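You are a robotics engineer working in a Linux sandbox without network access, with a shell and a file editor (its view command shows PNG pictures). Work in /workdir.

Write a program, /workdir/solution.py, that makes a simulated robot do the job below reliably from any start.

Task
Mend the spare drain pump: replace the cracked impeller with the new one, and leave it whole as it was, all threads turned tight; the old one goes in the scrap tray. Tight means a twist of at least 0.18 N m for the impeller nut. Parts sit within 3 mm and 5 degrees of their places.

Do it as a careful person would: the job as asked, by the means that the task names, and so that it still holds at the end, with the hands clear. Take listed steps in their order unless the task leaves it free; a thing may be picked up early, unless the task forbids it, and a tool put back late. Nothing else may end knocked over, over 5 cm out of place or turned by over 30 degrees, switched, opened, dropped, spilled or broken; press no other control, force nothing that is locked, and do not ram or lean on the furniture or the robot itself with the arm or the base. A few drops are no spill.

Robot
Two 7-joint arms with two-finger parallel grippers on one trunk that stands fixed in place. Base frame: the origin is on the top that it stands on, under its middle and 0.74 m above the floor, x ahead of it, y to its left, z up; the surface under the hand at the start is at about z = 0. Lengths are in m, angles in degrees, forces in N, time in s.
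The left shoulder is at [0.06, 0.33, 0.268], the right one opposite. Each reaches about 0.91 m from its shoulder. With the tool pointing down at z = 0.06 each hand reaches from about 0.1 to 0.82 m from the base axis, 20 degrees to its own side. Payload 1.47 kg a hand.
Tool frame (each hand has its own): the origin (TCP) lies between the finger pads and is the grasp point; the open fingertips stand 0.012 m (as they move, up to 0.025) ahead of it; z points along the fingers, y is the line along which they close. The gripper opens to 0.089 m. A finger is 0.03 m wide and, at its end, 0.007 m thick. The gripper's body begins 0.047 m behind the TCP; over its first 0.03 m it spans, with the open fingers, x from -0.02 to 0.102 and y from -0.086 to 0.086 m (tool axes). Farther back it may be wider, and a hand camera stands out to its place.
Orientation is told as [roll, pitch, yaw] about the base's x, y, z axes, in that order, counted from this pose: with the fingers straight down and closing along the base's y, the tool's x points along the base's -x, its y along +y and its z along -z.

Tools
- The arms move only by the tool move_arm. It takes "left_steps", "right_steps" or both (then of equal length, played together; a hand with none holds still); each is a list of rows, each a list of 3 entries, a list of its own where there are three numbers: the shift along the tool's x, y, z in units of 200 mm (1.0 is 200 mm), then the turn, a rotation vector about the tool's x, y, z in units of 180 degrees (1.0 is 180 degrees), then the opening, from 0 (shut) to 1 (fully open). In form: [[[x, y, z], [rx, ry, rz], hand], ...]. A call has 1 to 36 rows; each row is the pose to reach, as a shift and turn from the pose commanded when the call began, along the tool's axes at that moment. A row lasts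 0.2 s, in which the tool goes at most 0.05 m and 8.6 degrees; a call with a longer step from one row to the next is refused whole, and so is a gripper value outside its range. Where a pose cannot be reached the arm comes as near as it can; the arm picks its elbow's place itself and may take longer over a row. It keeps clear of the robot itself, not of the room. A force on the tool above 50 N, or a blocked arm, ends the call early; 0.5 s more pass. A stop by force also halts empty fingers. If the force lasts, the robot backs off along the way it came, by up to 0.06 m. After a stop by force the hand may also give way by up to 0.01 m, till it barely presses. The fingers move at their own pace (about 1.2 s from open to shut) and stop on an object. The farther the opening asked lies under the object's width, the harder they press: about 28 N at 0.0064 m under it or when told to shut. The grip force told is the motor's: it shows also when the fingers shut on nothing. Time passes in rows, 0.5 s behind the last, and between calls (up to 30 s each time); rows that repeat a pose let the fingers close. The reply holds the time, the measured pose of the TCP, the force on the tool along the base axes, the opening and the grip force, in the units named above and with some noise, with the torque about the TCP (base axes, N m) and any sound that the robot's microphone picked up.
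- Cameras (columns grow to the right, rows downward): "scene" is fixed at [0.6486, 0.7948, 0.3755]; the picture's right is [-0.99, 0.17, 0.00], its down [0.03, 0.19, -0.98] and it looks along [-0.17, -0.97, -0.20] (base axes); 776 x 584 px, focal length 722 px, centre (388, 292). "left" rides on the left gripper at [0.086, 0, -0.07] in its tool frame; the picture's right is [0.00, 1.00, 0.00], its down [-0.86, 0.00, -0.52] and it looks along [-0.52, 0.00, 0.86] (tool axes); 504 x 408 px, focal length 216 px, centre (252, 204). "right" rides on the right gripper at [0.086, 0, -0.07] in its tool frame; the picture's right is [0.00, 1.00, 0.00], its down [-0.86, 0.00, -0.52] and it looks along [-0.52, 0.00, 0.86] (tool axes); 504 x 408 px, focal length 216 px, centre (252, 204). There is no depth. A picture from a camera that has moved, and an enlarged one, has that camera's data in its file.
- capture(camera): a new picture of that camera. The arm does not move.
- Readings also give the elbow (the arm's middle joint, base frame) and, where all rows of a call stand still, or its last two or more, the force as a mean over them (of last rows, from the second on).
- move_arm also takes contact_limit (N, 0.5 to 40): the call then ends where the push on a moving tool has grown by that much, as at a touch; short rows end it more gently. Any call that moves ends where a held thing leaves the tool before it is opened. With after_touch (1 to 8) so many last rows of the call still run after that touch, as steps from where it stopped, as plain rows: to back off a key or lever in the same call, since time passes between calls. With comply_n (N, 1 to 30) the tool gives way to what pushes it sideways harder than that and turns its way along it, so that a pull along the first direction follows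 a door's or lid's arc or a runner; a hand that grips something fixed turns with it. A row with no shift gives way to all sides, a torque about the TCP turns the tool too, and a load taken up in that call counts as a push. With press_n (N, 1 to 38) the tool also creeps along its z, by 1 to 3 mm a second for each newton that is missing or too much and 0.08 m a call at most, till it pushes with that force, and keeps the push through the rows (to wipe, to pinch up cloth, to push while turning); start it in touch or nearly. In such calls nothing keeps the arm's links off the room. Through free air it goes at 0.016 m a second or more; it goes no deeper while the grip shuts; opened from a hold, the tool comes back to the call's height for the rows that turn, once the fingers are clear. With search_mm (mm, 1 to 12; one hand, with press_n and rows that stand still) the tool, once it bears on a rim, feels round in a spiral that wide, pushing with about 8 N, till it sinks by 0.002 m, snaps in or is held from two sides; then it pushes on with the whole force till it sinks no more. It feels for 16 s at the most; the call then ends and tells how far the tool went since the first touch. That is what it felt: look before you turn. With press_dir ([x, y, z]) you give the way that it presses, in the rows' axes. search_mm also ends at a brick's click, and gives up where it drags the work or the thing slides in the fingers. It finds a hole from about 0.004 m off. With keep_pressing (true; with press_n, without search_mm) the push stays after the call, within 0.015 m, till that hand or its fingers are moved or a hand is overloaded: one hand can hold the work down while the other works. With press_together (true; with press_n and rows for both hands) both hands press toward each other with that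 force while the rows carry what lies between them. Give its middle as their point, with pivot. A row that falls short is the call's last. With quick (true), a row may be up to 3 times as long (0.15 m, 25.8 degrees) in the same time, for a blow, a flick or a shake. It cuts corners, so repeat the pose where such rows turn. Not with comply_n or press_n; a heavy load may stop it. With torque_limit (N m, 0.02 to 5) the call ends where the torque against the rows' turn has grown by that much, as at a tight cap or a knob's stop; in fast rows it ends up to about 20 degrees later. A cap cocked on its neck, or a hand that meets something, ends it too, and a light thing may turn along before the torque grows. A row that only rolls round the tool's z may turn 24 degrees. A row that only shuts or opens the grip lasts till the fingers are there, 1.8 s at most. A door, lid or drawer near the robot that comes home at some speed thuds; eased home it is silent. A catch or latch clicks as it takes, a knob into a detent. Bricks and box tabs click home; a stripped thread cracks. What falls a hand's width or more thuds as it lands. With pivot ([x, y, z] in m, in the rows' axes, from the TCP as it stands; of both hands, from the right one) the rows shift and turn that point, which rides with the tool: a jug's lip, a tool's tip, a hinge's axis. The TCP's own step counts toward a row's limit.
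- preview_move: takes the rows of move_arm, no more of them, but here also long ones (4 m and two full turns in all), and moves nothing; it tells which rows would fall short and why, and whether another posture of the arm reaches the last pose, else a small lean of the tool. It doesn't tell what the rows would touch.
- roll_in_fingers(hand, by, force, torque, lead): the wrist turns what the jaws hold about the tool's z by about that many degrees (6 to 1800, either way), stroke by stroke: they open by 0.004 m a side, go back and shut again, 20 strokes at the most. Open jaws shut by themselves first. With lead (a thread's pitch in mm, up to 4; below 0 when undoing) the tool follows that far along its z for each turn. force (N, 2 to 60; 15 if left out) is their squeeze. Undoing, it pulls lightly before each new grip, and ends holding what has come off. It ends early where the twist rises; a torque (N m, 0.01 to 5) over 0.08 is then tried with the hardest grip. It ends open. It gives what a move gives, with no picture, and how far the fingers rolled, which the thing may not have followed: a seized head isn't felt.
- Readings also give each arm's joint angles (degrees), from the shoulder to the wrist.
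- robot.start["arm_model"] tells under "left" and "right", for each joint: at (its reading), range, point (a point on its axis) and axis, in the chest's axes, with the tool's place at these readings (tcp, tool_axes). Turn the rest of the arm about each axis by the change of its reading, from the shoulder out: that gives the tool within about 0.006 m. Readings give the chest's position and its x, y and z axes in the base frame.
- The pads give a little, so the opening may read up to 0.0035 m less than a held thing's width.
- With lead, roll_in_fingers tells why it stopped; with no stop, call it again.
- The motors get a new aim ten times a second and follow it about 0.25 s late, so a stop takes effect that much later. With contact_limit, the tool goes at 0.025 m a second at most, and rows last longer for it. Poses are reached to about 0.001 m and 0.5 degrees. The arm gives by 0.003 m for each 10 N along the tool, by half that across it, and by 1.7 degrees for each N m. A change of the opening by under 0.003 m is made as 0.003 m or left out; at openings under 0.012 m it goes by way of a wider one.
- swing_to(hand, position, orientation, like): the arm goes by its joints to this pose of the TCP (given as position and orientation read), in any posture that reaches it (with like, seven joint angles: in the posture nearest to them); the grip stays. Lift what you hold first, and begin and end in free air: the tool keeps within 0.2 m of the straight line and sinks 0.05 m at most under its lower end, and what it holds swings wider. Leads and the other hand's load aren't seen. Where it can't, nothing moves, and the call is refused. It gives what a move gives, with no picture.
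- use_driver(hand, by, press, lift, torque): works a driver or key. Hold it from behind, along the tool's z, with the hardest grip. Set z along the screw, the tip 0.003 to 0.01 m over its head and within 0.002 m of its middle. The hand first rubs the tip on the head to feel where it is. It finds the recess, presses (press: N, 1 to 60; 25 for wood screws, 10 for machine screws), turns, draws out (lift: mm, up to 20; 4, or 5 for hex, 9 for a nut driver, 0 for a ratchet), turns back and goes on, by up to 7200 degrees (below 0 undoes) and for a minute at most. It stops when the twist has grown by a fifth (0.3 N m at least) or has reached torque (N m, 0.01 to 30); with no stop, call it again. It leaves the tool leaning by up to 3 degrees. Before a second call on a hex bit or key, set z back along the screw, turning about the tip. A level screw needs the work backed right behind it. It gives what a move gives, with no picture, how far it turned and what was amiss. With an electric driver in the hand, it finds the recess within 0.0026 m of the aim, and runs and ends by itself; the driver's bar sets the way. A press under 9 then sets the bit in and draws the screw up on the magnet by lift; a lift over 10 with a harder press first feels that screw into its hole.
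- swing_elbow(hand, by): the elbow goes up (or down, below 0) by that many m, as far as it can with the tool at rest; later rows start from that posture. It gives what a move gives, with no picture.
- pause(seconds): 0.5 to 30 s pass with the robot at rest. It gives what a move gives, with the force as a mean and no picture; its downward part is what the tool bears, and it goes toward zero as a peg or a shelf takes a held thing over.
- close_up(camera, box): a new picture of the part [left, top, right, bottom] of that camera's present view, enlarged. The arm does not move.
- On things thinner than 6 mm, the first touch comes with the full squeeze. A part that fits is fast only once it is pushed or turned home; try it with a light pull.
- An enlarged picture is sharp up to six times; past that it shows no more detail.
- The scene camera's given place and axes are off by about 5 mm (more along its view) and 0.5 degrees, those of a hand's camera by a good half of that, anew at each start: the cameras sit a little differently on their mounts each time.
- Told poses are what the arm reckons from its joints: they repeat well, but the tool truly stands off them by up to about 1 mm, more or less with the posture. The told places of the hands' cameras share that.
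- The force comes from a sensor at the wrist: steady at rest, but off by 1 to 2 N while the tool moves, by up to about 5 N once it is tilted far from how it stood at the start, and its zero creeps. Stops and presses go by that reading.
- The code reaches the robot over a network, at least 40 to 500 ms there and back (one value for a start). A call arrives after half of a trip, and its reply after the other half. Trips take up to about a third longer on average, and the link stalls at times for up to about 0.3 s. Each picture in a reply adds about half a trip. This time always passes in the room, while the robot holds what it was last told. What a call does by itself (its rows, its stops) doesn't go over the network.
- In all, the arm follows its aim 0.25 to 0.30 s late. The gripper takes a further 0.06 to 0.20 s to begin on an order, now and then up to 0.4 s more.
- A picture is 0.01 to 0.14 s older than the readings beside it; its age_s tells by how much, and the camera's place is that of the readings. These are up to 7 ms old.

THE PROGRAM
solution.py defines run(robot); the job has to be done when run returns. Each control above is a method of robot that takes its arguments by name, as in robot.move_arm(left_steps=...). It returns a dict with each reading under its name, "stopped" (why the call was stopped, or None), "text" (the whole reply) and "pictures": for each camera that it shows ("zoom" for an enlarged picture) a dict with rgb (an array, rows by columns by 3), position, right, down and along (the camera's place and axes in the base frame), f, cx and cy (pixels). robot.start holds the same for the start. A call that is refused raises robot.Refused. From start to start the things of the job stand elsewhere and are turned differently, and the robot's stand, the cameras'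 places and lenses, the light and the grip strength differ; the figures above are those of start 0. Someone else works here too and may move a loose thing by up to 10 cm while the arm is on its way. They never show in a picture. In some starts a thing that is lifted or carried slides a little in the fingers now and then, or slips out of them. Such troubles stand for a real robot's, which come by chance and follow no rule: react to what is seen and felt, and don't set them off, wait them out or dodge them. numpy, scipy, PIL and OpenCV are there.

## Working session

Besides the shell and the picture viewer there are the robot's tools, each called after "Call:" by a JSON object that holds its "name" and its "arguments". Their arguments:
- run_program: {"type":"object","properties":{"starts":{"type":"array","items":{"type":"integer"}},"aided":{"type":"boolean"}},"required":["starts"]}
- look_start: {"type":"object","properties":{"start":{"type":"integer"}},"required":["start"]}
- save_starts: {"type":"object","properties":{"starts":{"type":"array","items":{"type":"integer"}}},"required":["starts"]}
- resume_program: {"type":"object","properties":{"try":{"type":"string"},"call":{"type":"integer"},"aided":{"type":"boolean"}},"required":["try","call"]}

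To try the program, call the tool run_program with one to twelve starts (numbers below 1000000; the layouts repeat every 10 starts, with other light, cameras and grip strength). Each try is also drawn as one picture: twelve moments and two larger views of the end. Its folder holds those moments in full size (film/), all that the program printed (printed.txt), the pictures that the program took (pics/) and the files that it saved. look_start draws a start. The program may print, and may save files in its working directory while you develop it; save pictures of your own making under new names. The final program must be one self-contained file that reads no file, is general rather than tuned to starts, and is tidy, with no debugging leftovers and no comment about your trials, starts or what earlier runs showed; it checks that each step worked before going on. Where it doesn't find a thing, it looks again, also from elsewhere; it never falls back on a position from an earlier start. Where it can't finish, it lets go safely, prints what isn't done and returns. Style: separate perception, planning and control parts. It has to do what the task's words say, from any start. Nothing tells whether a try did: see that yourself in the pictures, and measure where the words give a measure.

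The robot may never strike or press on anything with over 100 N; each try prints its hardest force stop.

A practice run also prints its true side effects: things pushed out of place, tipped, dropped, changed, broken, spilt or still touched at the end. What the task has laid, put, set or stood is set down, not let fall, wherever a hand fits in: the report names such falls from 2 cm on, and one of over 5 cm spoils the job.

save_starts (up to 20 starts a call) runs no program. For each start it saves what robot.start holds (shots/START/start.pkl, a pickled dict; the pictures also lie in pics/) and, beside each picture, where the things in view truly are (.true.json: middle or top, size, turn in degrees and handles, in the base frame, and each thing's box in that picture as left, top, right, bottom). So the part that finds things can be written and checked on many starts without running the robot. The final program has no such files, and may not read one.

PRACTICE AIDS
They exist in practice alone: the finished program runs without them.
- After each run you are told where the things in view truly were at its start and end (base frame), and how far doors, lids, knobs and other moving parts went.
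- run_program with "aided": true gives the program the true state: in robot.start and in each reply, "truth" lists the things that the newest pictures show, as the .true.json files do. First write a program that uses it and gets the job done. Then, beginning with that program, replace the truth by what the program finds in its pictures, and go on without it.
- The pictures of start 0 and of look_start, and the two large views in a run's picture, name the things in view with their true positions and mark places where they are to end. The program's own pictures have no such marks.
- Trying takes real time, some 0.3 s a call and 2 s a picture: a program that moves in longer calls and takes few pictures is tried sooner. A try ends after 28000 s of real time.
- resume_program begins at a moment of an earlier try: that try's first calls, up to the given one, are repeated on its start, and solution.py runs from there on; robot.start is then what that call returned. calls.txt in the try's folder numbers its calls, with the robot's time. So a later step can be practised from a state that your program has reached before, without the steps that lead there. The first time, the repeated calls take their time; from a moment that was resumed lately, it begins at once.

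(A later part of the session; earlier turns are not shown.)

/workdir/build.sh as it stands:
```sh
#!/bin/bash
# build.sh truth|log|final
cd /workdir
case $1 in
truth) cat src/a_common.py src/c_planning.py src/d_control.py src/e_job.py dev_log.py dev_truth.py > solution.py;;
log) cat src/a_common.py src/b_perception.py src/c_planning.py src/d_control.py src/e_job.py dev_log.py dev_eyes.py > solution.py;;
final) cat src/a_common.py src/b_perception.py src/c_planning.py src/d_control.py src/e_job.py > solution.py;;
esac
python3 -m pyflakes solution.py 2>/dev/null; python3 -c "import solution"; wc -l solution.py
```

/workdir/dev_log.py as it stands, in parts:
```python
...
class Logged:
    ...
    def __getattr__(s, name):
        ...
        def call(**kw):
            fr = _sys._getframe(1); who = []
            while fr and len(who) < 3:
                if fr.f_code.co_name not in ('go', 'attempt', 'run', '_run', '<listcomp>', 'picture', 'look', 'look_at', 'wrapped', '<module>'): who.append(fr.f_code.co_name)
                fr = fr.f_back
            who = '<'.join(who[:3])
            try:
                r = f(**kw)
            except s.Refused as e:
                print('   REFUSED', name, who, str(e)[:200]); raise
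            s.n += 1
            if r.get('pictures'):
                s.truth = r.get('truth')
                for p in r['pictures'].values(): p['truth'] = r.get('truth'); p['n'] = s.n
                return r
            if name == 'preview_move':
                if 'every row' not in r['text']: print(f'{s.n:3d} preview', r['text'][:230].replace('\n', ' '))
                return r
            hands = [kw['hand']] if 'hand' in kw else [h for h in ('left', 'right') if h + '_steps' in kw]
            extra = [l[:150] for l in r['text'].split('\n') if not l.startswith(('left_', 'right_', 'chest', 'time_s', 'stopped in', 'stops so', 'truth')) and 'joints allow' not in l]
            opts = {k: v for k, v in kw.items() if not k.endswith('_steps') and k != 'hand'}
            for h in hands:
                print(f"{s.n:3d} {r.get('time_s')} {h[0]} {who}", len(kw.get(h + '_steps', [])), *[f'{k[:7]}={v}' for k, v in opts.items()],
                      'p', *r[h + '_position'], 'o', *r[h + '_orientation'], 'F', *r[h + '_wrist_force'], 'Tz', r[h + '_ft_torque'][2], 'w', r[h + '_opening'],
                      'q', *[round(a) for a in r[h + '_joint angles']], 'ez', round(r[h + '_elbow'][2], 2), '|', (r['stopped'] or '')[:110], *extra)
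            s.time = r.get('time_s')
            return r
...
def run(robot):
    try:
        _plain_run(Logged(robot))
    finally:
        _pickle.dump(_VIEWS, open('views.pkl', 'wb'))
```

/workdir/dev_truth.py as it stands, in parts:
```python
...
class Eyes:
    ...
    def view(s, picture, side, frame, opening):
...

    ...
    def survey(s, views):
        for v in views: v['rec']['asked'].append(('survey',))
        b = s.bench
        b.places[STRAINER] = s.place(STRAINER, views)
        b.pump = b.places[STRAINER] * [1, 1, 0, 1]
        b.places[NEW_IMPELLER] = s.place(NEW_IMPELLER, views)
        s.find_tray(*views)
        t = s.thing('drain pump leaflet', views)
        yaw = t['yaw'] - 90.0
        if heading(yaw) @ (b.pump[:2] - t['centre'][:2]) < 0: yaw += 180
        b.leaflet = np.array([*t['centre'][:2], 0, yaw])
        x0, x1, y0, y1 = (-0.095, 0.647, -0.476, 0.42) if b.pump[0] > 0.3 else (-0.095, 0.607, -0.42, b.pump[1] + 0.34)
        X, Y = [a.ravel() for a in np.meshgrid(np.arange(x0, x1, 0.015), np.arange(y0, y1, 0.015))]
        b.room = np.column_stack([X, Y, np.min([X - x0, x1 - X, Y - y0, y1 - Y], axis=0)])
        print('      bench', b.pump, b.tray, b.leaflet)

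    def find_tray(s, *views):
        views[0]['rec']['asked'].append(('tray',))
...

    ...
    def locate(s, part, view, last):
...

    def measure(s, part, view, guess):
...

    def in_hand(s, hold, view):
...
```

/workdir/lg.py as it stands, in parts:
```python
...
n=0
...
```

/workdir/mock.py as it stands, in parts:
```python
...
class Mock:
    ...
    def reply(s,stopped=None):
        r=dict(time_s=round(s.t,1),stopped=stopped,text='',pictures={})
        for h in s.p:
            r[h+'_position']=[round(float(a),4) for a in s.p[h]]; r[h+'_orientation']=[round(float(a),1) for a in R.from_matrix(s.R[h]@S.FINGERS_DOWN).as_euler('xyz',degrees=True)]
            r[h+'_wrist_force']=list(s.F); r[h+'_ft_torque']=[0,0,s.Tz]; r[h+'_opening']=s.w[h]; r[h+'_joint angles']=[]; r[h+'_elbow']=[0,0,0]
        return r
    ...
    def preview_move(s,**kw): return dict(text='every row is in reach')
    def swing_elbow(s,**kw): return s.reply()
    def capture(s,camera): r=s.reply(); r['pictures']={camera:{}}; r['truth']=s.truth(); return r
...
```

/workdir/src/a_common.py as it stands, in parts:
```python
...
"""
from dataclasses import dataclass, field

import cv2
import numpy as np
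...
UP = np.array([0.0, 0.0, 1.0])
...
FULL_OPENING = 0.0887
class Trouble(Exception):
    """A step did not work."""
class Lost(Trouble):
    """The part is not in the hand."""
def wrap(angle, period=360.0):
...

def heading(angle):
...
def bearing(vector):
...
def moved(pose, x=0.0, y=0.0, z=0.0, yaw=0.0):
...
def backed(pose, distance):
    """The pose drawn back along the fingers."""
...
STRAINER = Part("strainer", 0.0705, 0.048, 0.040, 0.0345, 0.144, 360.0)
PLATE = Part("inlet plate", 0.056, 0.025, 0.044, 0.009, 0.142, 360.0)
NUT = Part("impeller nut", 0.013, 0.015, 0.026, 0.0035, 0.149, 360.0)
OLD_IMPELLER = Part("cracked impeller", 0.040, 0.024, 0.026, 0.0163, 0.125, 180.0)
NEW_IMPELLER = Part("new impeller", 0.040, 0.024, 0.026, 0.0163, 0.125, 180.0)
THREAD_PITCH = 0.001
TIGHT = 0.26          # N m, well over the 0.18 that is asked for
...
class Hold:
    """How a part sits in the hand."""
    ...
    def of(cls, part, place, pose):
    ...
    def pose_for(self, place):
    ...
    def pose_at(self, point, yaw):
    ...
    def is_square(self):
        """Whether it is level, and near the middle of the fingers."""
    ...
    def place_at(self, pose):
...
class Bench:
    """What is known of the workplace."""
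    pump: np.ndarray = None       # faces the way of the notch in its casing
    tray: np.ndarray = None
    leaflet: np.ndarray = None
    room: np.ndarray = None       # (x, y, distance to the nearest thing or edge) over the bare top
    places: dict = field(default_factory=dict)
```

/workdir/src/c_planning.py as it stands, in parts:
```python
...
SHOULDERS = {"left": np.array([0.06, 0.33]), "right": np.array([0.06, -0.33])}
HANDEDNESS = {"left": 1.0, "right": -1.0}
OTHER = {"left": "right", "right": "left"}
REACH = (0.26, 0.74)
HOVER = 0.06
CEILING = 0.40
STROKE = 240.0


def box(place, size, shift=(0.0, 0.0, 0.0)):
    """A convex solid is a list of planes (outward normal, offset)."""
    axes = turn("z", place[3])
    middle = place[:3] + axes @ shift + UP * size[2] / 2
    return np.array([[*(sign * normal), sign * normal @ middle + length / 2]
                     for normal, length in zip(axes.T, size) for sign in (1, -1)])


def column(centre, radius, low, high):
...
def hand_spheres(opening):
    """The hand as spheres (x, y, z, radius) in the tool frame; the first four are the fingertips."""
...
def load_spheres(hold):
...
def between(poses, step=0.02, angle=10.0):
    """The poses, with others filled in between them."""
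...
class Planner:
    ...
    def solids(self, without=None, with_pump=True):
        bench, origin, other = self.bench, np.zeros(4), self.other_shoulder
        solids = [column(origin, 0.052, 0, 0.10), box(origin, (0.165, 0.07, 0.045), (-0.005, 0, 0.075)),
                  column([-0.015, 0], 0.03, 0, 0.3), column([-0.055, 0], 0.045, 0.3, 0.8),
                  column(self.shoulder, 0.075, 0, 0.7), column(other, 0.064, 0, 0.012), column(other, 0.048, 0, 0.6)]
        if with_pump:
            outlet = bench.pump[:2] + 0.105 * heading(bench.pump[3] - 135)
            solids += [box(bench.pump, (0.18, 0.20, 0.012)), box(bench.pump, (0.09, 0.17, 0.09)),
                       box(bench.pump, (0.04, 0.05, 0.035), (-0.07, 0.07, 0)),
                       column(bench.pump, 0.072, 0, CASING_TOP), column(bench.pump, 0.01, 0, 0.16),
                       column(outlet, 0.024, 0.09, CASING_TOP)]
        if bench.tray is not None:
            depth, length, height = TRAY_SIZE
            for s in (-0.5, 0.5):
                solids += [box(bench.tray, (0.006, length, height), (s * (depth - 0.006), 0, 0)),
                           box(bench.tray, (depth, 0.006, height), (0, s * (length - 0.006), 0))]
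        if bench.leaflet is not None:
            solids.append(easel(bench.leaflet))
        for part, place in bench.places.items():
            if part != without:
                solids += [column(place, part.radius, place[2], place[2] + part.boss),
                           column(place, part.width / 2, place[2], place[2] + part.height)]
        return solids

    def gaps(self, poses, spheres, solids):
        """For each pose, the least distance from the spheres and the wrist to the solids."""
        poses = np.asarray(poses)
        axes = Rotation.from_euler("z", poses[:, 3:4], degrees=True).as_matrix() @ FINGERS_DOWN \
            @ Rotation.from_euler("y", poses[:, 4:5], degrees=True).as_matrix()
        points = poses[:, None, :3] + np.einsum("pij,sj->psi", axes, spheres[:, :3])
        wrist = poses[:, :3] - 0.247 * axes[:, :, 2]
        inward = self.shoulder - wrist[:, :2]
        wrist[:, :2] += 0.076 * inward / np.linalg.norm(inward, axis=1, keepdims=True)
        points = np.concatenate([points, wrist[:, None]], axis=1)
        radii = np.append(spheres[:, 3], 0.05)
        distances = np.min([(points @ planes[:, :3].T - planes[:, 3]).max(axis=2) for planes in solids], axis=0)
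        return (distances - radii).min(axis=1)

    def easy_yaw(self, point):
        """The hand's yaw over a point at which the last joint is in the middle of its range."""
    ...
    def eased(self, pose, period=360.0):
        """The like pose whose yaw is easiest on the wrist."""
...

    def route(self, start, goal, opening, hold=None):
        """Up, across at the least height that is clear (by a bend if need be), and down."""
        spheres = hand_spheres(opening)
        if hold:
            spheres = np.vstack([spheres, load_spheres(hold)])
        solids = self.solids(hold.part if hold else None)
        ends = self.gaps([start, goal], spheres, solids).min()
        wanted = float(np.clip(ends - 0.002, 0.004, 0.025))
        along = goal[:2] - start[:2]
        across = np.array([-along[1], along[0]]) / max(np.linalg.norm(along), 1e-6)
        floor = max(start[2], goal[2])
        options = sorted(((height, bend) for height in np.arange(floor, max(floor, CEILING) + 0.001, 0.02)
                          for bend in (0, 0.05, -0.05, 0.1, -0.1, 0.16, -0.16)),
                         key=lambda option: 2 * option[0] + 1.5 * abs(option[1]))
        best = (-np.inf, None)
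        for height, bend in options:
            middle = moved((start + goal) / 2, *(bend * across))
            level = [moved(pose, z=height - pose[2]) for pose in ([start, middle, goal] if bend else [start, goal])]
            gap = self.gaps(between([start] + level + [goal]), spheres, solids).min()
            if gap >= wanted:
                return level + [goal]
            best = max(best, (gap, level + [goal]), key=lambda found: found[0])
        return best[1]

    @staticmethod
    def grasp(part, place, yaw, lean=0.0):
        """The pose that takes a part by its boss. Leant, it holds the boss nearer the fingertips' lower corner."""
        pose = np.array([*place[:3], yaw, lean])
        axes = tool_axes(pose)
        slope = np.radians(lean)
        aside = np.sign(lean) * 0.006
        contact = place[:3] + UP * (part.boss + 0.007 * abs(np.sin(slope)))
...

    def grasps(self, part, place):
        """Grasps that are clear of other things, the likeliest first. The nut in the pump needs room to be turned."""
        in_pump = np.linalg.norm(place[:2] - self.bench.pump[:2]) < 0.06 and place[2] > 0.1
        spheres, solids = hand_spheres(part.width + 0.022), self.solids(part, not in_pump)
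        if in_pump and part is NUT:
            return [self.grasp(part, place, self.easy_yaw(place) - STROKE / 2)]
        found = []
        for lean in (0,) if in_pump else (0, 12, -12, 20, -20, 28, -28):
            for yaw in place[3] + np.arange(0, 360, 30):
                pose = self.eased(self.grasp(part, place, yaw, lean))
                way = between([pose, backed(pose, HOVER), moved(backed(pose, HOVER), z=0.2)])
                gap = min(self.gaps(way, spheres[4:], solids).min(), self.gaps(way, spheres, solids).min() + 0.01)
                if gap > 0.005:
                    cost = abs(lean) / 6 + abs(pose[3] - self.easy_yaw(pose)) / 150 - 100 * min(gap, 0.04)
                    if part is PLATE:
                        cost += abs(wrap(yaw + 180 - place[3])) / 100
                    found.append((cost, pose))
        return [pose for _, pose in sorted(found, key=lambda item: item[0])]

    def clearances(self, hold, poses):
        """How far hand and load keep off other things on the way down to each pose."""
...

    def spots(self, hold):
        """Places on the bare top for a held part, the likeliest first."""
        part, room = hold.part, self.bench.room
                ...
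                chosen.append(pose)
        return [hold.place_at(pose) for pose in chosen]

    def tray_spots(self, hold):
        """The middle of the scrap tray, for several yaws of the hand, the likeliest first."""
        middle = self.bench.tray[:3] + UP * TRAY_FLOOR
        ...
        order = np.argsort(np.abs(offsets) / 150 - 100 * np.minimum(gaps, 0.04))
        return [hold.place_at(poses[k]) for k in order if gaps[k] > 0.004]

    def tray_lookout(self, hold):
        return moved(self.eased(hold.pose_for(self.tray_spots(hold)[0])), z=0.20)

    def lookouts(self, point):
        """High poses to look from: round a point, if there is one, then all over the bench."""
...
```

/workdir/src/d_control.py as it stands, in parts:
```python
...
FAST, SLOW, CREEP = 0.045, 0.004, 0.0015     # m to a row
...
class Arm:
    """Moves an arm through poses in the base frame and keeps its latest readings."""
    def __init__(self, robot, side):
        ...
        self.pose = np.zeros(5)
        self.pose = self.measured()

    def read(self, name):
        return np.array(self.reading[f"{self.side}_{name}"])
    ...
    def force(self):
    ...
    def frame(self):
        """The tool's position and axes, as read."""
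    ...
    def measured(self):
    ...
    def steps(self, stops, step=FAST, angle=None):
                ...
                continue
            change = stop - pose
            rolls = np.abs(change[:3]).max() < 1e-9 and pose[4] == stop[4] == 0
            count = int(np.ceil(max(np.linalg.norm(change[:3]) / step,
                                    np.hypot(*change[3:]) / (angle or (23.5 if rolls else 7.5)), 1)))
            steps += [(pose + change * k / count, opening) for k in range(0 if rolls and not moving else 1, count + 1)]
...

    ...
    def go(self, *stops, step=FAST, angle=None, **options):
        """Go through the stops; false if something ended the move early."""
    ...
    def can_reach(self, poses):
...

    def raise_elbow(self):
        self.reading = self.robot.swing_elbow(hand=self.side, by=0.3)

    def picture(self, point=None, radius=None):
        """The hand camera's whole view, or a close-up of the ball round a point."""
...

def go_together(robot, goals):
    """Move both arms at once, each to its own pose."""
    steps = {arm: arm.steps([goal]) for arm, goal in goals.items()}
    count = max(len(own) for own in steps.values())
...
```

```bash
cd /workdir; sed "s/e robot's body/body/g; s/ the other arm/arm/g" runs/018_start3/printed.txt | grep -E "^P|swing|^  [1-5] " | cut -c1-170
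```

```text
  1 2.5 r _run_code<_run_module_as_main 0 positio=[0.42, -0.55, 0.42] orienta=[0, 0, -65] like=[85, -61, -51, 88, -56, 124, -100] p 0.4199 -0.5492 0.4206 o 0.0 0.2 -65.1 
  2 5.7 l _run_code<_run_module_as_main 0 positio=[0.3602, 0.1539, 0.3884] orienta=[0, 0, 120.0] like=[69.6, -28.3, -28.1, 113.4, -12.9, 91.8, -15.900000000000006] p 0.36
  4 9.0 l _run_code<_run_module_as_main 0 positio=[0.3602, 0.1539, 0.3884] orienta=[0, 0, -120.0] like=[69.6, -28.3, -28.1, 113.4, -12.9, 91.8, 104.1] p 0.3603 0.1537 0.3
P 270 0.0887 0.042 ["3 body y=-0.279", "4 body y=-0.152", '4 arm y=-0.226']
P 270 0.0887 0.1 ["4 body y=-0.140", "4 body y=-0.202", '4 arm y=-0.222']
P 270 0.0887 0.2 ["4 body y=-0.202", '4 arm y=-0.207', '4 arm y=-0.213']
P 270 0.0887 0.3 ["4 body y=-0.248", '4 arm y=-0.248', '4 arm y=-0.248']
P 270 0.048 0.042 ["3 body y=-0.278", "4 body y=-0.167", '4 arm y=-0.225']
P 270 0.048 0.1 ["4 body y=-0.140", "4 body y=-0.202", '4 arm y=-0.220']
P 270 0.048 0.2 ["4 body y=-0.202", '4 arm y=-0.207', '4 arm y=-0.213']
P 270 0.048 0.3 ["4 body y=-0.238", '4 arm y=-0.247', '4 arm y=-0.247']
P 180 0.0887 0.042 ["4 body y=-0.189", "4 body y=-0.179", "4 body y=-0.195"]
P 180 0.0887 0.1 ["4 body y=-0.196", "4 body y=-0.179", "4 body y=-0.201"]
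P 180 0.0887 0.2 ['4 arm y=-0.174', '4 arm y=-0.176', '4 arm y=-0.186']
P 180 0.0887 0.3 ['4 arm y=-0.211', '4 arm y=-0.211', '4 arm y=-0.219']
P 180 0.048 0.042 ["4 body y=-0.193", "4 body y=-0.190", "4 body y=-0.201"]
P 180 0.048 0.1 ['4 arm y=-0.207', "4 body y=-0.190", '4 arm y=-0.214']
P 180 0.048 0.2 ['4 arm y=-0.189', '4 arm y=-0.192', '4 arm y=-0.202']
P 180 0.048 0.3 ['4 arm y=-0.225', '4 arm y=-0.226', '4 arm y=-0.235']
P 90 0.0887 0.042 ["4 body y=-0.168", "4 body y=-0.155", "4 body y=-0.174"]
P 90 0.0887 0.1 ["4 body y=-0.179", '4 arm y=-0.152', '4 arm y=-0.173']
P 90 0.0887 0.2 ['4 arm y=-0.153', '4 arm y=-0.155', '4 arm y=-0.162']
P 90 0.0887 0.3 ['4 arm y=-0.254', '4 arm y=-0.247', '4 arm y=-0.248']
P 90 0.048 0.042 ["4 body y=-0.168", "4 body y=-0.156", "4 body y=-0.174"]
P 90 0.048 0.1 ["4 body y=-0.180", '4 arm y=-0.152', '4 arm y=-0.173']
P 90 0.048 0.2 ['4 arm y=-0.153', '4 arm y=-0.155', '4 arm y=-0.162']
P 90 0.048 0.3 ['4 arm y=-0.245', '4 arm y=-0.245', '4 arm y=-0.247']
P 0 0.0887 0.042 ["4 body y=-0.189", "4 body y=-0.179", "4 body y=-0.195"]
P 0 0.0887 0.1 ["4 body y=-0.196", "4 body y=-0.179", "4 body y=-0.202"]
P 0 0.0887 0.2 ['4 arm y=-0.174', '4 arm y=-0.176', '4 arm y=-0.186']
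P 0 0.0887 0.3 ['4 arm y=-0.210', '4 arm y=-0.211', '4 arm y=-0.219']
P 0 0.048 0.042 ["4 body y=-0.195", "4 body y=-0.190", "4 body y=-0.201"]
P 0 0.048 0.1 ["4 body y=-0.210", "4 body y=-0.192", "4 body y=-0.214"]
P 0 0.048 0.2 ['4 arm y=-0.189', '4 arm y=-0.192', '4 arm y=-0.204']
P 0 0.048 0.3 ['4 arm y=-0.225', '4 arm y=-0.226', '4 arm y=-0.236']
```

```bash
cd /workdir; for s in 3 5 8; do echo start $s; grep -E -B1 "^      hold" runs/017_start$s/printed.txt | grep -v "^--" | paste - - | sed 's/  */ /g' | cut -c1-200; grep -E " grip<.* 1 p| lift<take_out<strainer_off 4" runs/017_start$s/printed.txt | awk '{print $1,$4,"z",$9,"w",$21,$NF}'; done; python3 lg.py 017_start5 66 80 150
```

```text
start 3
 truth strainer [0.324, 0.299, 0.083] -37.0 tilt 0 [0.059, 0.108]	 hold [-0.0009 0.0008 0.0588] -300.6 change [-0.0009 0.0008 0.0007] -0.6
 truth inlet plate [0.297, 0.102, 0.071] 47.0 tilt 0 [0.058, 0.084]	 hold [-0.0006 0.001 0.033 ] -179.5 change [-0.0006 0.001 0.0009] 0.5
 truth impeller nut [0.459, 0.284, 0.067] 98.0 tilt 0 [0.06, 0.075]	 hold [-0.0012 0.0002 0.029 ] -165.7 change [-0.0012 0.0002 0.0009] -0.1
 truth cracked impeller [0.13, 0.081, 0.178] -89.0 tilt 0 [0.165, 0.19]	 hold [-0.0002 0.0001 0.0399] -239.3 change [-0.0002 0.0001 -0.001 ] 0.7
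 truth cracked impeller [0.2, -0.1, 0.075] -12.0 tilt 0 [0.063, 0.087]	 hold [-0.001 0.0003 0.0406] -240.3 change [-0.0008 0.0002 0.0007] -1.0
31 grip<take_out<strainer_off z 0.2023 w 0.0389 |
32 lift<take_out<strainer_off z 0.2182 w 0.0389 pop
53 grip<take_out<plate_off z 0.175 w 0.044 |
67 grip<take_out<nut_off z 0.1779 w 0.0251 |
101 grip<take_out<scrap_impeller z 0.1655 w 0.0273 |
start 5
 truth strainer [0.325, 0.314, 0.077] -36.0 tilt 0 [0.052, 0.101]	 hold [-0.0001 0.0001 0.0648] -302.7 change [-0.0001 0.0001 0.0067] -2.7
 truth inlet plate [0.507, 0.319, 0.072] 148.0 tilt 0 [0.059, 0.085]	 hold [ 0. -0. 0.033] -180.0 change [ 0. -0. 0.0009] 0.0
 truth impeller nut [0.28, 0.014, 0.066] 50.0 tilt 3 [0.058, 0.074]	 hold [0.0008 0.0006 0.0292] -164.9 change [0.0008 0.0006 0.0011] 0.7
 truth cracked impeller [0.129, 0.08, 0.178] -90.0 tilt 0 [0.165, 0.19]	 hold [0.0004 0.0003 0.0405] -240.0 change [ 0.0004 0.0003 -0.0004] -0.0
 truth cracked impeller [0.191, -0.151, 0.076] -10.0 tilt 0 [0.064, 0.088]	 hold [0.0008 0.0004 0.0404] -235.3 change [ 0.0005 0.0001 -0.0001] 4.7
 truth new impeller [0.0, -0.17, 0.051] 152.0 tilt 0 [0.039, 0.063]	 hold [ 0.0001 -0.0003 0.0418] 0.2 change [ 0.0001 -0.0003 0.0009] 0.2
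31 grip<take_out<strainer_off z 0.2024 w 0.0387 |
32 lift<take_out<strainer_off z 0.2179 w 0.0387 pop
53 grip<take_out<plate_off z 0.1746 w 0.044 |
69 grip<take_out<nut_off z 0.1777 w 0.0251 |
103 grip<take_out<scrap_impeller z 0.1659 w 0.0273 |
122 grip<bring<fit z 0.0416 w 0.026 |
start 8
 truth strainer [0.34, 0.165, 0.084] -30.0 tilt 0 [0.06, 0.109]	 hold [-0.0004 0.0001 0.059 ] -269.6 change [-0.0004 0.0001 0.0009] 0.4
 truth inlet plate [0.308, 0.011, 0.071] -22.0 tilt 0 [0.059, 0.084]	 hold [-0.0002 0.0003 0.0336] -240.5 change [-0.0002 0.0003 0.0015] -0.5
 truth impeller nut [0.49, 0.149, 0.068] 84.0 tilt 0 [0.061, 0.076]	 hold [0.0001 0.0002 0.0282] -163.2 change [0.0001 0.0002 0.0001] -0.1
 truth cracked impeller [0.13, 0.03, 0.176] -90.0 tilt 0 [0.164, 0.188]	 hold [0.0001 0.0004 0.0417] -360.0 change [0.0001 0.0004 0.0008] 0.0
 truth cracked impeller [0.257, -0.186, 0.076] -159.0 tilt 0 [0.064, 0.088]	 hold [0. 0.0004 0.0411] -360.0 change [-0.0001 0. -0.0006] 0.0
31 grip<take_out<strainer_off z 0.2023 w 0.0392 |
32 lift<take_out<strainer_off z 0.2187 w 0.0392 pop
53 grip<take_out<plate_off z 0.1748 w 0.044 |
67 grip<take_out<nut_off z 0.1783 w 0.0252 |
102 grip<take_out<scrap_impeller z 0.1666 w 0.026 |
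 67 108.5 l grip 3 p 0.1298 0.0802 0.2016 o -0.1 -0.1 -14.0 F 0.0 -0.2 0.1 Tz 0.01 w 0.0484 q 46 -47 24 156 19 69 -137 ez 0.5 |
 68 110.4 l grip 6 contact=5 p 0.1301 0.0801 0.1779 o 0.0 -0.1 -14.4 F 0.1 0.0 0.2 Tz 0.01 w 0.0484 q 47 -45 26 160 20 64 -138 ez 0.51 |
 69 111.8 l grip 1 p 0.13 0.0799 0.1777 o 0.0 0.0 -14.5 F 0.2 -1.6 0.2 Tz 0.02 w 0.0251 q 47 -45 26 160 20 64 -138 ez 0.51 |
 70 114.9 l undo_nut 12 p 0.1299 0.0798 0.1782 o 0.0 -0.1 -133.9 F 1.0 -1.2 -5.2 Tz 0.04 w 0.0251 q 0 -83 55 154 55 98 67 ez 0.33 |
 71 120.1 l regrip 14 p 0.131 0.0799 0.1786 o 0.0 0.3 -14.2 F 0.6 0.8 -0.1 Tz -0.01 w 0.0251 q 46 -45 26 159 20 65 -138 ez 0.51 |
 72 123.2 l undo_nut 12 p 0.1294 0.0793 0.1794 o 0.0 0.0 -134.1 F -1.2 -2.3 -6.7 Tz 0.03 w 0.0251 q 0 -84 55 154 55 99 67 ez 0.33 |
 73 128.7 l regrip 14 p 0.1303 0.0798 0.179 o 0.0 0.1 -14.5 F 0.2 0.0 0.0 Tz -0.01 w 0.0251 q 45 -46 27 159 21 65 -139 ez 0.51 |
 74 131.7 l undo_nut 12 p 0.1299 0.0798 0.18 o 0.1 -0.1 -134.1 F 0.5 -0.4 -5.9 Tz -0.01 w 0.0251 q -1 -84 55 154 56 100 66 ez 0.33 |
 75 137.4 l regrip 14 p 0.1301 0.08 0.1796 o -0.1 -0.1 -14.4 F 0.4 0.4 0.1 Tz -0.02 w 0.0251 q 45 -46 28 159 22 65 -139 ez 0.5 |
 76 140.4 l undo_nut 12 p 0.13 0.0799 0.1803 o 0.0 0.0 -134.2 F 0.7 -0.2 -6.6 Tz 0.01 w 0.0251 q -1 -85 55 154 56 100 66 ez 0.32 |
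 77 145.7 l regrip 14 p 0.13 0.08 0.1806 o 0.1 0.1 -14.2 F -0.3 0.1 1.2 Tz -0.02 w 0.0251 q 44 -46 28 159 22 66 -139 ez 0.5 |
 78 148.8 l undo_nut 12 p 0.13 0.0799 0.1814 o 0.1 0.0 -134.2 F 0.2 -0.4 -6.4 Tz 0.01 w 0.0251 q -2 -86 55 154 56 101 66 ez 0.32 |
 79 154.0 l regrip 14 p 0.1294 0.0798 0.1805 o -0.1 0.0 -14.4 F -0.1 -0.1 -0.1 Tz -0.01 w 0.0251 q 44 -47 28 159 22 66 -140 ez 0.5 |
 80 157.1 l undo_nut 12 p 0.1301 0.0801 0.1813 o 0.1 0.2 -134.2 F -0.2 -1.6 -9.0 Tz 0.01 w 0.0251 q -2 -86 55 154 56 101 66 ez 0.32 |
```

```bash
cd /workdir; python3 - <<'EOF'
s=open('/workdir/src/a_common.py').read()
s=s.replace("from dataclasses import dataclass, field\n","from dataclasses import dataclass, field\nfrom itertools import islice, product\n")
s=s.replace('''    places: dict = field(default_factory=dict)
''','''    places: dict = field(default_factory=dict)

    def in_pump(self, place):
        return np.linalg.norm(place[:2] - self.pump[:2]) < 0.06 and place[2] > 0.1
''')
open('/workdir/src/a_common.py','w').write(s)

s=open('/workdir/src/c_planning.py').read()
s=s.replace("REACH = (0.26, 0.74)\n","REACH = (0.26, 0.66)\nWRIST_REACH = 0.66\n")
s=s.replace('''                  column(self.shoulder, 0.075, 0, 0.7), column(other, 0.064, 0, 0.012), column(other, 0.048, 0, 0.6)]
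''','''                  column(self.shoulder, 0.075, 0, 0.7), column(other, 0.066, 0, 0.34),
                  box(np.array([*other, 0.2, 0.0]), (0.26, 0.11, 0.14))]
''')
s=s.replace("            if part != without:\n","            if part != without and (with_pump or not bench.in_pump(place)):\n")
s=s.replace('''        return (distances - radii).min(axis=1)
''','''        stretch = np.linalg.norm(wrist - [*self.shoulder, SHOULDER_HEIGHT], axis=1)
        return np.minimum((distances - radii).min(axis=1), WRIST_REACH - stretch)
''').replace("the least distance from the spheres and the wrist to the solids.","the least distance from the spheres and the wrist to the solids, or to the end of the reach.")
s=s.replace('HANDEDNESS = {','SHOULDER_HEIGHT = 0.268\nHANDEDNESS = {')
a=s.index('    def route(self'); b=s.index('    @staticmethod\n    def grasp')
s=s[:a]+'''    def routes(self, start, goal, opening, hold=None):
        """Ways up, across and down that are clear of things, the shortest first."""
        spheres = np.vstack([hand_spheres(opening), load_spheres(hold)]) if hold else hand_spheres(opening)
        solids = self.solids(hold.part if hold else None)
        wanted = float(np.clip(self.gaps([start, goal], spheres, solids).min() - 0.002, 0.004, 0.025))
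        across = heading(bearing(goal - start) + 90)
        floor = max(start[2], goal[2])
        options = product(np.arange(floor, max(floor, CEILING) + 0.001, 0.03), (0, 0.06, -0.06, 0.13, -0.13), (0.5, 0, 1))
        tight = []
        for height, bend, turned in sorted(options, key=lambda o: 2 * o[0] + 1.5 * abs(o[1]) + 0.1 * abs(o[2] - 0.5)):
            middle = np.array([*(start[:2] + goal[:2]) / 2 + bend * across, height, *start[3:] + turned * (goal - start)[3:]])
            way = [moved(start, z=height - start[2]), middle, moved(goal, z=height - goal[2]), goal]
            gap = self.gaps(between([start] + way), spheres, solids).min()
            if gap >= wanted:
                yield way
            elif gap > min(wanted - 0.01, 0.004):
                tight.append((gap, way))
        yield from (way for _, way in sorted(tight, key=lambda found: -found[0]))

'''+s[b:]
a=s.index('    def grasps(self'); b=s.index('    def clearances')
s=s[:a]+'''    def grasps(self, part, place):
        """Grasps that are clear of other things, the likeliest first."""
        in_pump = self.bench.in_pump(place)
        spheres, solids = hand_spheres(part.width + 0.022), self.solids(part, not in_pump)
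        found = []
        for lean, offset in product((0,) if in_pump else (0, 12, -12, 20, -20, 28, -28), range(-180, 181, 20)):
            pose = self.grasp(part, place, self.easy_yaw(place) + offset, lean)
            way = between([pose, backed(pose, HOVER), moved(backed(pose, HOVER), z=0.12)], 0.03)
            gap = min(self.gaps(way, spheres[4:], solids).min(), self.gaps(way, spheres, solids).min() + 0.01)
            if gap > 0.005:
                cost = abs(lean) / 6 + abs(offset) / 150 - 100 * min(gap, 0.025)
                if part is PLATE:
                    cost += max(abs(wrap(pose[3] + 180 - place[3])) - 60, 0) / 50
                found.append((cost, pose))
        return [pose for _, pose in sorted(found, key=lambda item: item[0])]

'''+s[b:]
a=s.index('    @staticmethod\n    def parking')
s=s[:a].rstrip()+'\n'
s=s.replace('''    def tray_lookout(self, hold):
        return moved(self.eased(hold.pose_for(self.tray_spots(hold)[0])), z=0.20)

''','')
s=s.replace("        return [hold.place_at(pose) for pose in chosen]","        return chosen").replace("Places on the bare top for a held part","Poses that stand a held part on the bare top")
s=s.replace("        return [hold.place_at(poses[k]) for k in order","        return [poses[k] for k in order").replace("The middle of the scrap tray, for several yaws of the hand, the likeliest first.","Poses that stand a held part in the middle of the scrap tray, the likeliest first.")
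s=s.replace("STROKE = 240.0\n","""PARKED = np.array([0.42, 0.55, 0.42, 65.0, 0.0])      # of the left arm: elbow out, shoulder turned from the work
PARKED_JOINTS = [85.0, -61.0, -51.0, 88.0, -56.0, 124.0, -100.0]
""")
s=s.replace('''def box(place''','''def for_side(pose, side):
    """A pose of the left hand, or its mirror image for the right."""
    return pose * [1, HANDEDNESS[side], 1, HANDEDNESS[side], 1]


def box(place''')
open('/workdir/src/c_planning.py','w').write(s)

s=open('/workdir/src/d_control.py').read()
s=s.replace('''    def raise_elbow(self):
        self.reading = self.robot.swing_elbow(hand=self.side, by=0.3)
''','''    def swing(self, pose, joints):
        """Go to an upright pose by the joints, in the posture nearest to the given one."""
        self.reading = self.robot.swing_to(hand=self.side, position=pose[:3].tolist(),
                                           orientation=[0.0, 0.0, float(wrap(pose[3]))], like=[float(q) for q in joints])
        self.aim, self.pose = self.frame(), pose
        self.pose = self.measured() * [1, 1, 1, 1, 0]

    def roll_wrist(self, angle):
        """Turn the last joint alone, so that the arm sweeps over nothing."""
        joints = self.read("joint angles") + np.append(np.zeros(6), angle)
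        self.swing(moved(self.pose, yaw=angle * HANDEDNESS[self.side]), joints)

    def raise_elbow(self):
        """Bring the elbow back up if it has wandered to a side."""
        reach = self.read("position")[:2] - SHOULDERS[self.side]
        if abs(heading(bearing(reach) + 90) @ (self.read("elbow")[:2] - SHOULDERS[self.side])) > 0.08:
            self.reading = self.robot.swing_elbow(hand=self.side, by=0.3)
''')
s=s.replace('''        self.pose = self.measured()

    def read''','''        self.pose = self.measured() * [1, 1, 1, 1, 0]

    def read''')
s=s.replace('''            change = stop - pose
''','''            change = stop - pose
            if moving and not change.any():
                continue
''')
a=s.index('\n\ndef go_together')
s=s[:a]
open('/workdir/src/d_control.py','w').write(s)
EOF
cat > src/e_job.py <<'EOF'


# ======================================================================================
# Control: the job
# ======================================================================================

OTHER_LOOKOUTS = np.array([[0.30, 0.26, 0.45, 0.0, 0.0], [0.42, 0.14, 0.45, 0.0, 0.0]])
STROKE = 240.0
STUD_TOP = 0.159
THREAD_LENGTH = 0.0065
TRIES = 5


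class Job:
    def __init__(self, robot):
        self.robot = robot
        self.arms = {side: Arm(robot, side) for side in SHOULDERS}
        self.bench = Bench()
        self.eyes = Eyes(self.bench)
        self.arm = self.planner = self.hold = None
        self.seats = {}

    # ---- looking

    def look(self, place=None, radius=None, arm=None):
        arm = arm or self.arm
        return self.eyes.view(arm.picture(place, radius), arm.side, arm.frame(), arm.width)

    def look_at(self, part, place):
        return self.look(place[:3] + UP * part.height / 2, 1.15 * part.radius + 0.016)

    def look_round(self, arm):
        views = [self.look(arm=arm)]
        angle = -np.copysign(90.0, arm.read("joint angles")[6])
        for _ in range(3):
            try:
                arm.roll_wrist(angle)
            except self.robot.Refused:
                break
            views.append(self.look(arm=arm))
        return views

    def survey(self):
        """Find the things, from other places too if need be; choose the arm nearer to the pump and park the other."""
        views = []
        for lookout in (None, *OTHER_LOOKOUTS):
            for side, arm in self.arms.items():
                if lookout is not None:
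                    arm.go(for_side(lookout, side))
                views += self.look_round(arm)
            if self.eyes.survey(views):
                break
        else:
            raise Trouble("the pump, the tray or the new impeller is nowhere to be seen")
        self.bench.places.update({part: self.seat(part) for part in (STRAINER, PLATE, NUT, OLD_IMPELLER)})
        side = min(SHOULDERS, key=lambda side: np.linalg.norm(SHOULDERS[side] - self.bench.pump[:2]))
        self.arms[OTHER[side]].swing(for_side(PARKED, OTHER[side]), PARKED_JOINTS)
        self.arm, self.planner = self.arms[side], Planner(self.bench, side)

    def sight_pump(self, part):
        """Look at the uppermost part from all sides: that gives the pump's axis and the camera's true place."""
        place, views = self.seat(part), []
        easy = self.planner.easy_yaw(place)
        for offset, height in ((135, 0.11), (45, 0.07), (-45, 0.11), (-135, 0.07)):
            self.travel([self.planner.grasp(part, place, easy + offset * HANDEDNESS[self.arm.side])], height, FULL_OPENING)
            views.append(self.look(place[:3] + UP * 0.02, 0.095))
        self.eyes.sight_pump(part, views)

    def search(self, part):
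        """Look for a part: from where the hand is, from above its last place, then all over the bench."""
        last = self.bench.places.pop(part, None)
        for pose in [None, *self.planner.lookouts(last)]:
            if pose is not None:
                try:
                    self.travel([pose], 0.0, FULL_OPENING)
                except Trouble:
                    continue
            place = self.eyes.locate(part, self.look(), last)
            if place is not None:
                self.bench.places[part] = place
                return
        raise Trouble(f"the {part.name} is nowhere to be seen")

    # ---- handling

    def travel(self, poses, above=HOVER, opening=None):
        """Go by a clear way to just above the first of the poses that the arm can get to; gives that pose."""
        for pose in poses[:12]:
            ways = self.planner.routes(self.arm.pose, backed(pose, above), opening or self.arm.width, self.hold)
            way = next((way for way in islice(ways, 3) if self.arm.can_reach([*way, pose])), None)
            if way:
                break
        else:
            self.arm.raise_elbow()
            raise Trouble("no fitting pose is in reach")
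        done = self.arm.go(way[0], *([opening] if opening and opening != self.arm.opening else []), *way[1:])
        self.check_grip()
        self.arm.raise_elbow()
        if not done:
            raise Trouble("the hand did not get through")
        return pose

    def check_grip(self):
        if self.hold and self.arm.width < self.hold.part.width - 0.005:
            part, place = self.hold.part, self.hold.place_at(self.arm.pose)
            self.hold = None
            self.bench.places[part] = place * [1, 1, 0, 1]
            self.arm.go(FULL_OPENING, moved(self.arm.pose, z=0.04))
            raise Lost(f"the {part.name} slipped from the fingers")

    def approach(self, part):
        """Hover over a part and see exactly where it lies; gives the pose that takes it."""
        for _ in range(TRIES):
            if part not in self.bench.places:
                self.search(part)
            place = self.bench.places[part]
            pose = self.travel(self.planner.grasps(part, place), opening=FULL_OPENING)
            seen = self.eyes.measure(part, self.look_at(part, place), place)
            if seen is None:
                self.search(part)
                continue
            self.bench.places[part] = seen
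            if self.is_seated(part):
                seen[:3] = self.seat(part)[:3]
            if np.linalg.norm(seen[:3] - place[:3]) < 0.01:
                return self.planner.grasp(part, seen, *pose[3:])
        raise Trouble(f"the {part.name} can't be made out")

    def grip(self, part):
        pose = self.approach(part)
        clear = self.arm.go(backed(pose, 0.04), part.width + 0.022, backed(pose, 0.024)) \
            and self.arm.go(pose, step=SLOW, contact_limit=5)
        if clear:
            self.arm.go(0.0)
        if not clear or abs(self.arm.width - part.width) > 0.003:
            self.arm.go(part.width + 0.022, backed(self.arm.pose, HOVER))
            raise Trouble(f"the fingers missed the {part.name}")
        self.hold = Hold.of(part, self.bench.places.pop(part), pose)

    def lift(self, height=0.04):
        if self.arm.go(moved(self.arm.pose, z=0.016), step=SLOW):
            self.arm.go(backed(self.arm.pose, height - 0.016))
        self.check_grip()

    def inspect(self):
        """See how the part sits in the fingers by now."""
        place = self.hold.place_at(self.arm.pose)
        hold = self.eyes.in_hand(self.hold, self.look_at(self.hold.part, place))
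        if hold is not None:
            self.hold = hold
        return hold is not None

    def lower(self, goal, step=SLOW, beyond=0.004):
        """Go down to a pose and a little beyond, till something is felt; gives the height that is left."""
        self.arm.go(moved(goal, z=-beyond), step=step, contact_limit=4)
        self.check_grip()
        return self.arm.pose[2] - goal[2]

    def release(self, place):
        part, self.hold = self.hold.part, None
        self.bench.places[part] = place
        self.arm.go(part.width + 0.022, backed(self.arm.pose, HOVER))

    def set_down(self, poses):
        """Stand the held part down by the first of the poses that is in reach and where it comes to rest."""
        for _ in range(3):
            goal = self.travel(poses)
            place = self.hold.place_at(goal)
            if self.inspect():
                goal = self.hold.pose_at(place, goal[3])
            self.arm.go(backed(goal, 0.018))
            if abs(self.lower(goal, beyond=0.01)) < 0.007:
                return self.release(np.append(self.hold.place_at(self.arm.pose)[:2], place[2:]))
            self.lift(HOVER)
            poses = [other for other in poses if np.linalg.norm(other[:2] - goal[:2]) > 0.02]
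        raise Trouble(f"there is no place for the {self.hold.part.name}")

    def set_aside(self):
        self.set_down(self.planner.spots(self.hold))

    def seat(self, part):
        return np.array([*self.bench.pump[:2], part.seat, self.seats.get(part, self.bench.pump[3])])

    def is_seated(self, part):
        place = self.bench.places.get(part)
        return place is not None and np.linalg.norm(place[:3] - self.seat(part)[:3]) < 0.004

    def take_out(self, part):
        """Have a part in the hand, off the pump."""
        if self.hold:
            return
        seated = self.is_seated(part)
        self.grip(part)
        if seated:
            self.seats[part] = self.hold.place_at(self.arm.pose)[3]
            if part is NUT:
                self.undo_nut()
        self.lift()
        self.inspect()

    def seating_poses(self, part, height):
        """Poses that hold the part over its seat, turned so that it fits."""
        if part is NUT:
            return [self.hold.pose_at(self.seat(part)[:3] + UP * height, self.planner.easy_yaw(self.bench.pump))]
        pose = self.planner.eased(self.hold.pose_for(self.seat(part) + [0, 0, height, 0]), part.period)
        other = np.copysign(part.period, self.planner.easy_yaw(pose) - pose[3])
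        return [pose, self.hold.pose_for(self.hold.place_at(pose) + [0, 0, 0, other])]

    def bring(self, part):
        """Have a part level in the hand, just over the pump; gives the pose that seats it."""
        height = max(STUD_TOP, 0.168 * (part is STRAINER)) + 0.008 - part.seat
        for _ in range(TRIES):
            if not self.hold:
                self.grip(part)
                self.lift()
                self.inspect()
            if self.hold.is_square():
                pose = self.travel(self.seating_poses(part, height), 0.025)
                if self.inspect() and self.hold.is_square():
                    pose = min(self.seating_poses(part, height), key=lambda other: abs(other[3] - pose[3]))
                    self.arm.go(pose)
                    return moved(pose, z=-height)
            self.set_aside()
        raise Trouble(f"the {part.name} won't sit square in the fingers")

    def ease_in(self, goal, slack=0.0015):
        """Lower a part to its seat, turning it to and fro or feeling round where it catches."""
        for swing in (5, 0, 10, 0, None):
            if self.lower(goal, CREEP) < slack:
                return
            here = self.arm.pose
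            place = self.hold.place_at(here)
            if swing:
                turns = [self.hold.pose_for(place + [0, 0, 0, k * swing]) for k in (0, 1, -1, 0)]
                self.arm.go(*turns, angle=1.0, press_n=6, torque_limit=0.15)
            elif swing == 0:
                self.arm.go(here, press_n=8, search_mm=4)
            goal = moved(self.arm.pose, z=goal[2] - self.arm.pose[2])
        self.lift()
        raise Trouble(f"the {self.hold.part.name} does not go in")

    # ---- the nut

    def regrip(self, pose):
        self.arm.go(NUT.width + 0.009, moved(pose, yaw=self.arm.pose[3] - pose[3]), pose, 0.0)
        self.check_grip()

    def undo_nut(self):
        pose, easy = self.arm.pose, self.planner.easy_yaw(self.bench.pump)
        for _ in range(18):
            slack, angle = self.arm.force[2], easy + STROKE / 2 - pose[3]
            self.arm.go(moved(pose, z=0.0027), moved(pose, z=0.0027, yaw=angle))
            if slack - self.arm.force[2] < 2.5 and self.arm.go(moved(self.arm.pose, z=0.006), step=CREEP, contact_limit=5):
                return
            pose = moved(pose, z=THREAD_PITCH * angle / 360, yaw=angle - STROKE)
            self.regrip(pose)
        self.release(self.seat(NUT))
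        raise Trouble("the nut does not come off")

    def run_down_nut(self):
        """Turn the nut down the stud, stroke by stroke, till it bears."""
        start = self.planner.grasp(NUT, self.seat(NUT), self.planner.easy_yaw(self.bench.pump) + STROKE / 2)
        self.arm.go(moved(self.arm.pose, yaw=-STROKE / 2), press_n=4, torque_limit=0.1)
        for _ in range(16):
            height = self.hold.place_at(self.arm.measured())[2] - NUT.seat
            self.regrip(moved(start, z=height))
            self.hold = Hold.of(NUT, self.seat(NUT), start)
            if not self.arm.go(moved(self.arm.pose, yaw=-STROKE), press_n=4, torque_limit=0.1):
                self.check_grip()
                return
        raise Trouble("the nut does not take the thread")

    def tighten_nut(self):
        for _ in range(20):
            self.arm.go(moved(self.arm.pose, yaw=-3), angle=1.0)
            if self.arm.twist > TIGHT:
                return
        raise Trouble("the nut does not get tight")

    # ---- the steps

    def sight_strainer(self):
        self.sight_pump(STRAINER)

    def strainer_off(self):
        self.take_out(STRAINER)
        self.set_aside()

    def sight_plate(self):
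        self.sight_pump(PLATE)

    def plate_off(self):
        self.take_out(PLATE)
        self.set_aside()

    def nut_off(self):
        self.take_out(NUT)
        self.set_aside()

    def scrap_impeller(self):
        self.take_out(OLD_IMPELLER)
        self.seats[NEW_IMPELLER] = self.seats[OLD_IMPELLER]
        self.travel(self.planner.tray_spots(self.hold), 0.20)
        self.eyes.find_tray(self.look())
        self.set_down(self.planner.tray_spots(self.hold))

    def fit(self, part):
        self.ease_in(self.bring(part))
        self.release(self.seat(part))
        self.eyes.measure(part, self.look_at(part, self.seat(part)), self.seat(part))

    def fit_impeller(self):
        self.fit(NEW_IMPELLER)

    def fit_nut(self):
        goal = self.bring(NUT)
        self.ease_in(moved(goal, z=THREAD_LENGTH))
        self.run_down_nut()
        self.tighten_nut()
        self.release(self.seat(NUT))
        self.eyes.measure(NUT, self.look_at(NUT, self.seat(NUT)), self.seat(NUT))

    def fit_plate(self):
        self.fit(PLATE)

    def fit_strainer(self):
        goal = self.bring(STRAINER)
        self.lower(goal, CREEP)
        for push in (10, 20, 30, 38):
            self.arm.go(self.arm.pose, *[0.0] * 5, press_n=push)
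            self.eyes.measure(STRAINER, self.look_at(STRAINER, self.seat(STRAINER)), self.seat(STRAINER))
        self.arm.go(moved(self.arm.pose, z=0.002), step=CREEP)
        self.release(self.seat(STRAINER))
        self.eyes.measure(STRAINER, self.look_at(STRAINER, self.seat(STRAINER)), self.seat(STRAINER))

    def withdraw(self):
        """Put down whatever is still held, and take the hand up out of the way."""
        if self.hold:
            self.set_aside()
        if self.arm:
            self.arm.go(moved(self.arm.pose, z=max(CEILING - self.arm.pose[2], 0)), FULL_OPENING)

    def steps(self):
        return [("find the things", self.survey),
                ("find the pump's axis", self.sight_strainer),
                ("take off the strainer", self.strainer_off),
                ("find the plate's tab", self.sight_plate),
                ("take off the inlet plate", self.plate_off),
                ("take off the nut", self.nut_off),
                ("put the cracked impeller in the scrap tray", self.scrap_impeller),
                ("fit the new impeller", self.fit_impeller),
                ("tighten the nut", self.fit_nut),
                ("put back the inlet plate", self.fit_plate),
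                ("put back the strainer", self.fit_strainer)]

    def attempt(self, step):
        """Try a step till it works; false if it won't."""
        for _ in range(TRIES):
            try:
                step()
                return True
            except (Trouble, self.robot.Refused) as trouble:
                print(f"Trouble: {trouble}.")
        return False


def run(robot):
    job = Job(robot)
    steps = job.steps()
    while steps and job.attempt(steps[0][1]):
        steps.pop(0)
    job.attempt(job.withdraw)
    print("Not done: " + "; ".join(name for name, _ in steps) + "." if steps else "The pump is mended.")
EOF
python3 - <<'EOF'
s=open('/workdir/dev_truth.py').read()
s=s.replace("        print('      bench', b.pump, b.tray, b.leaflet)\n","        print('      bench', b.pump, b.tray, b.leaflet)\n        return True\n")
open('/workdir/dev_truth.py','w').write(s)
s=open('/workdir/dev_log.py').read()
s=s.replace("if not k.endswith('_steps') and k != 'hand'}","if not k.endswith('_steps') and k not in ('hand', 'position', 'orientation', 'like', 'by')}")
s=s.replace("""        _pickle.dump(_VIEWS, open('views.pkl', 'wb'))""","""        _pickle.dump(_VIEWS, open('views.pkl', 'wb'))
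        print('.' * 1500)""").replace("print('.' * 1500)","print(' ' * 2100 + 'end')")
open('/workdir/dev_log.py','w').write(s)
s=open('/workdir/mock.py').read()
s=s.replace("    def swing_elbow","""    def swing_to(s,hand,position,orientation,like):
        s.p[hand]=np.array(position); s.R[hand]=R.from_euler('xyz',orientation,degrees=True).as_matrix()@S.FINGERS_DOWN; return s.reply()
    def swing_elbow""").replace("r[h+'_joint angles']=[]","r[h+'_joint angles']=[0,0,0,0,0,0,-140]")
open('/workdir/mock.py','w').write(s)
EOF
./build.sh truth; for n in 0 1 2 3 4 6 7 8 9; do python3 mock.py $n > /tmp/m.txt; grep -E "Trouble|REFUSED|mended|Not done|robot time" /tmp/m.txt | cut -c1-200 | tr '\n' ' '; echo; grep -E " grip<bring<fit .*contact" /tmp/m.txt | head -1| awk '{print $4,$8,$9,$10,$12,$13,$14}' ; done
```

```text
1027 solution.py
The pump is mended. robot time 208.19999999999828 cpu 7.3291215896606445 
grip<bring<fit 0.531 0.046 0.0408 0.0 0.0 -141.4
The pump is mended. robot time 235.39999999999728 cpu 8.505991697311401 
grip<bring<fit 0.0495 -0.1204 0.043 0.0 -12.0 128.7
The pump is mended. robot time 241.99999999999693 cpu 8.782707929611206 
grip<bring<fit 0.0004 -0.1265 0.043 0.0 -12.0 142.7
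The pump is mended. robot time 251.39999999999682 cpu 9.079078674316406 
grip<bring<fit 0.046 -0.2287 0.043 0.0 -12.0 -91.4
The pump is mended. robot time 236.79999999999706 cpu 6.364597320556641 
grip<bring<fit 0.003 -0.203 0.0408 0.0 0.0 -76.1
The pump is mended. robot time 225.19999999999757 cpu 6.306045770645142 
grip<bring<fit 0.012 -0.179 0.0408 0.0 0.0 164.6
The pump is mended. robot time 234.59999999999718 cpu 6.537978887557983 
grip<bring<fit 0.071 -0.195 0.0408 0.0 0.0 -68.8
The pump is mended. robot time 220.9999999999977 cpu 6.242923974990845 
grip<bring<fit 0.08 -0.2 0.0408 0.0 0.0 -67.8
The pump is mended. robot time 248.99999999999682 cpu 8.051165580749512 
grip<bring<fit 0.0014 -0.1406 0.043 0.0 -12.0 143.0
```

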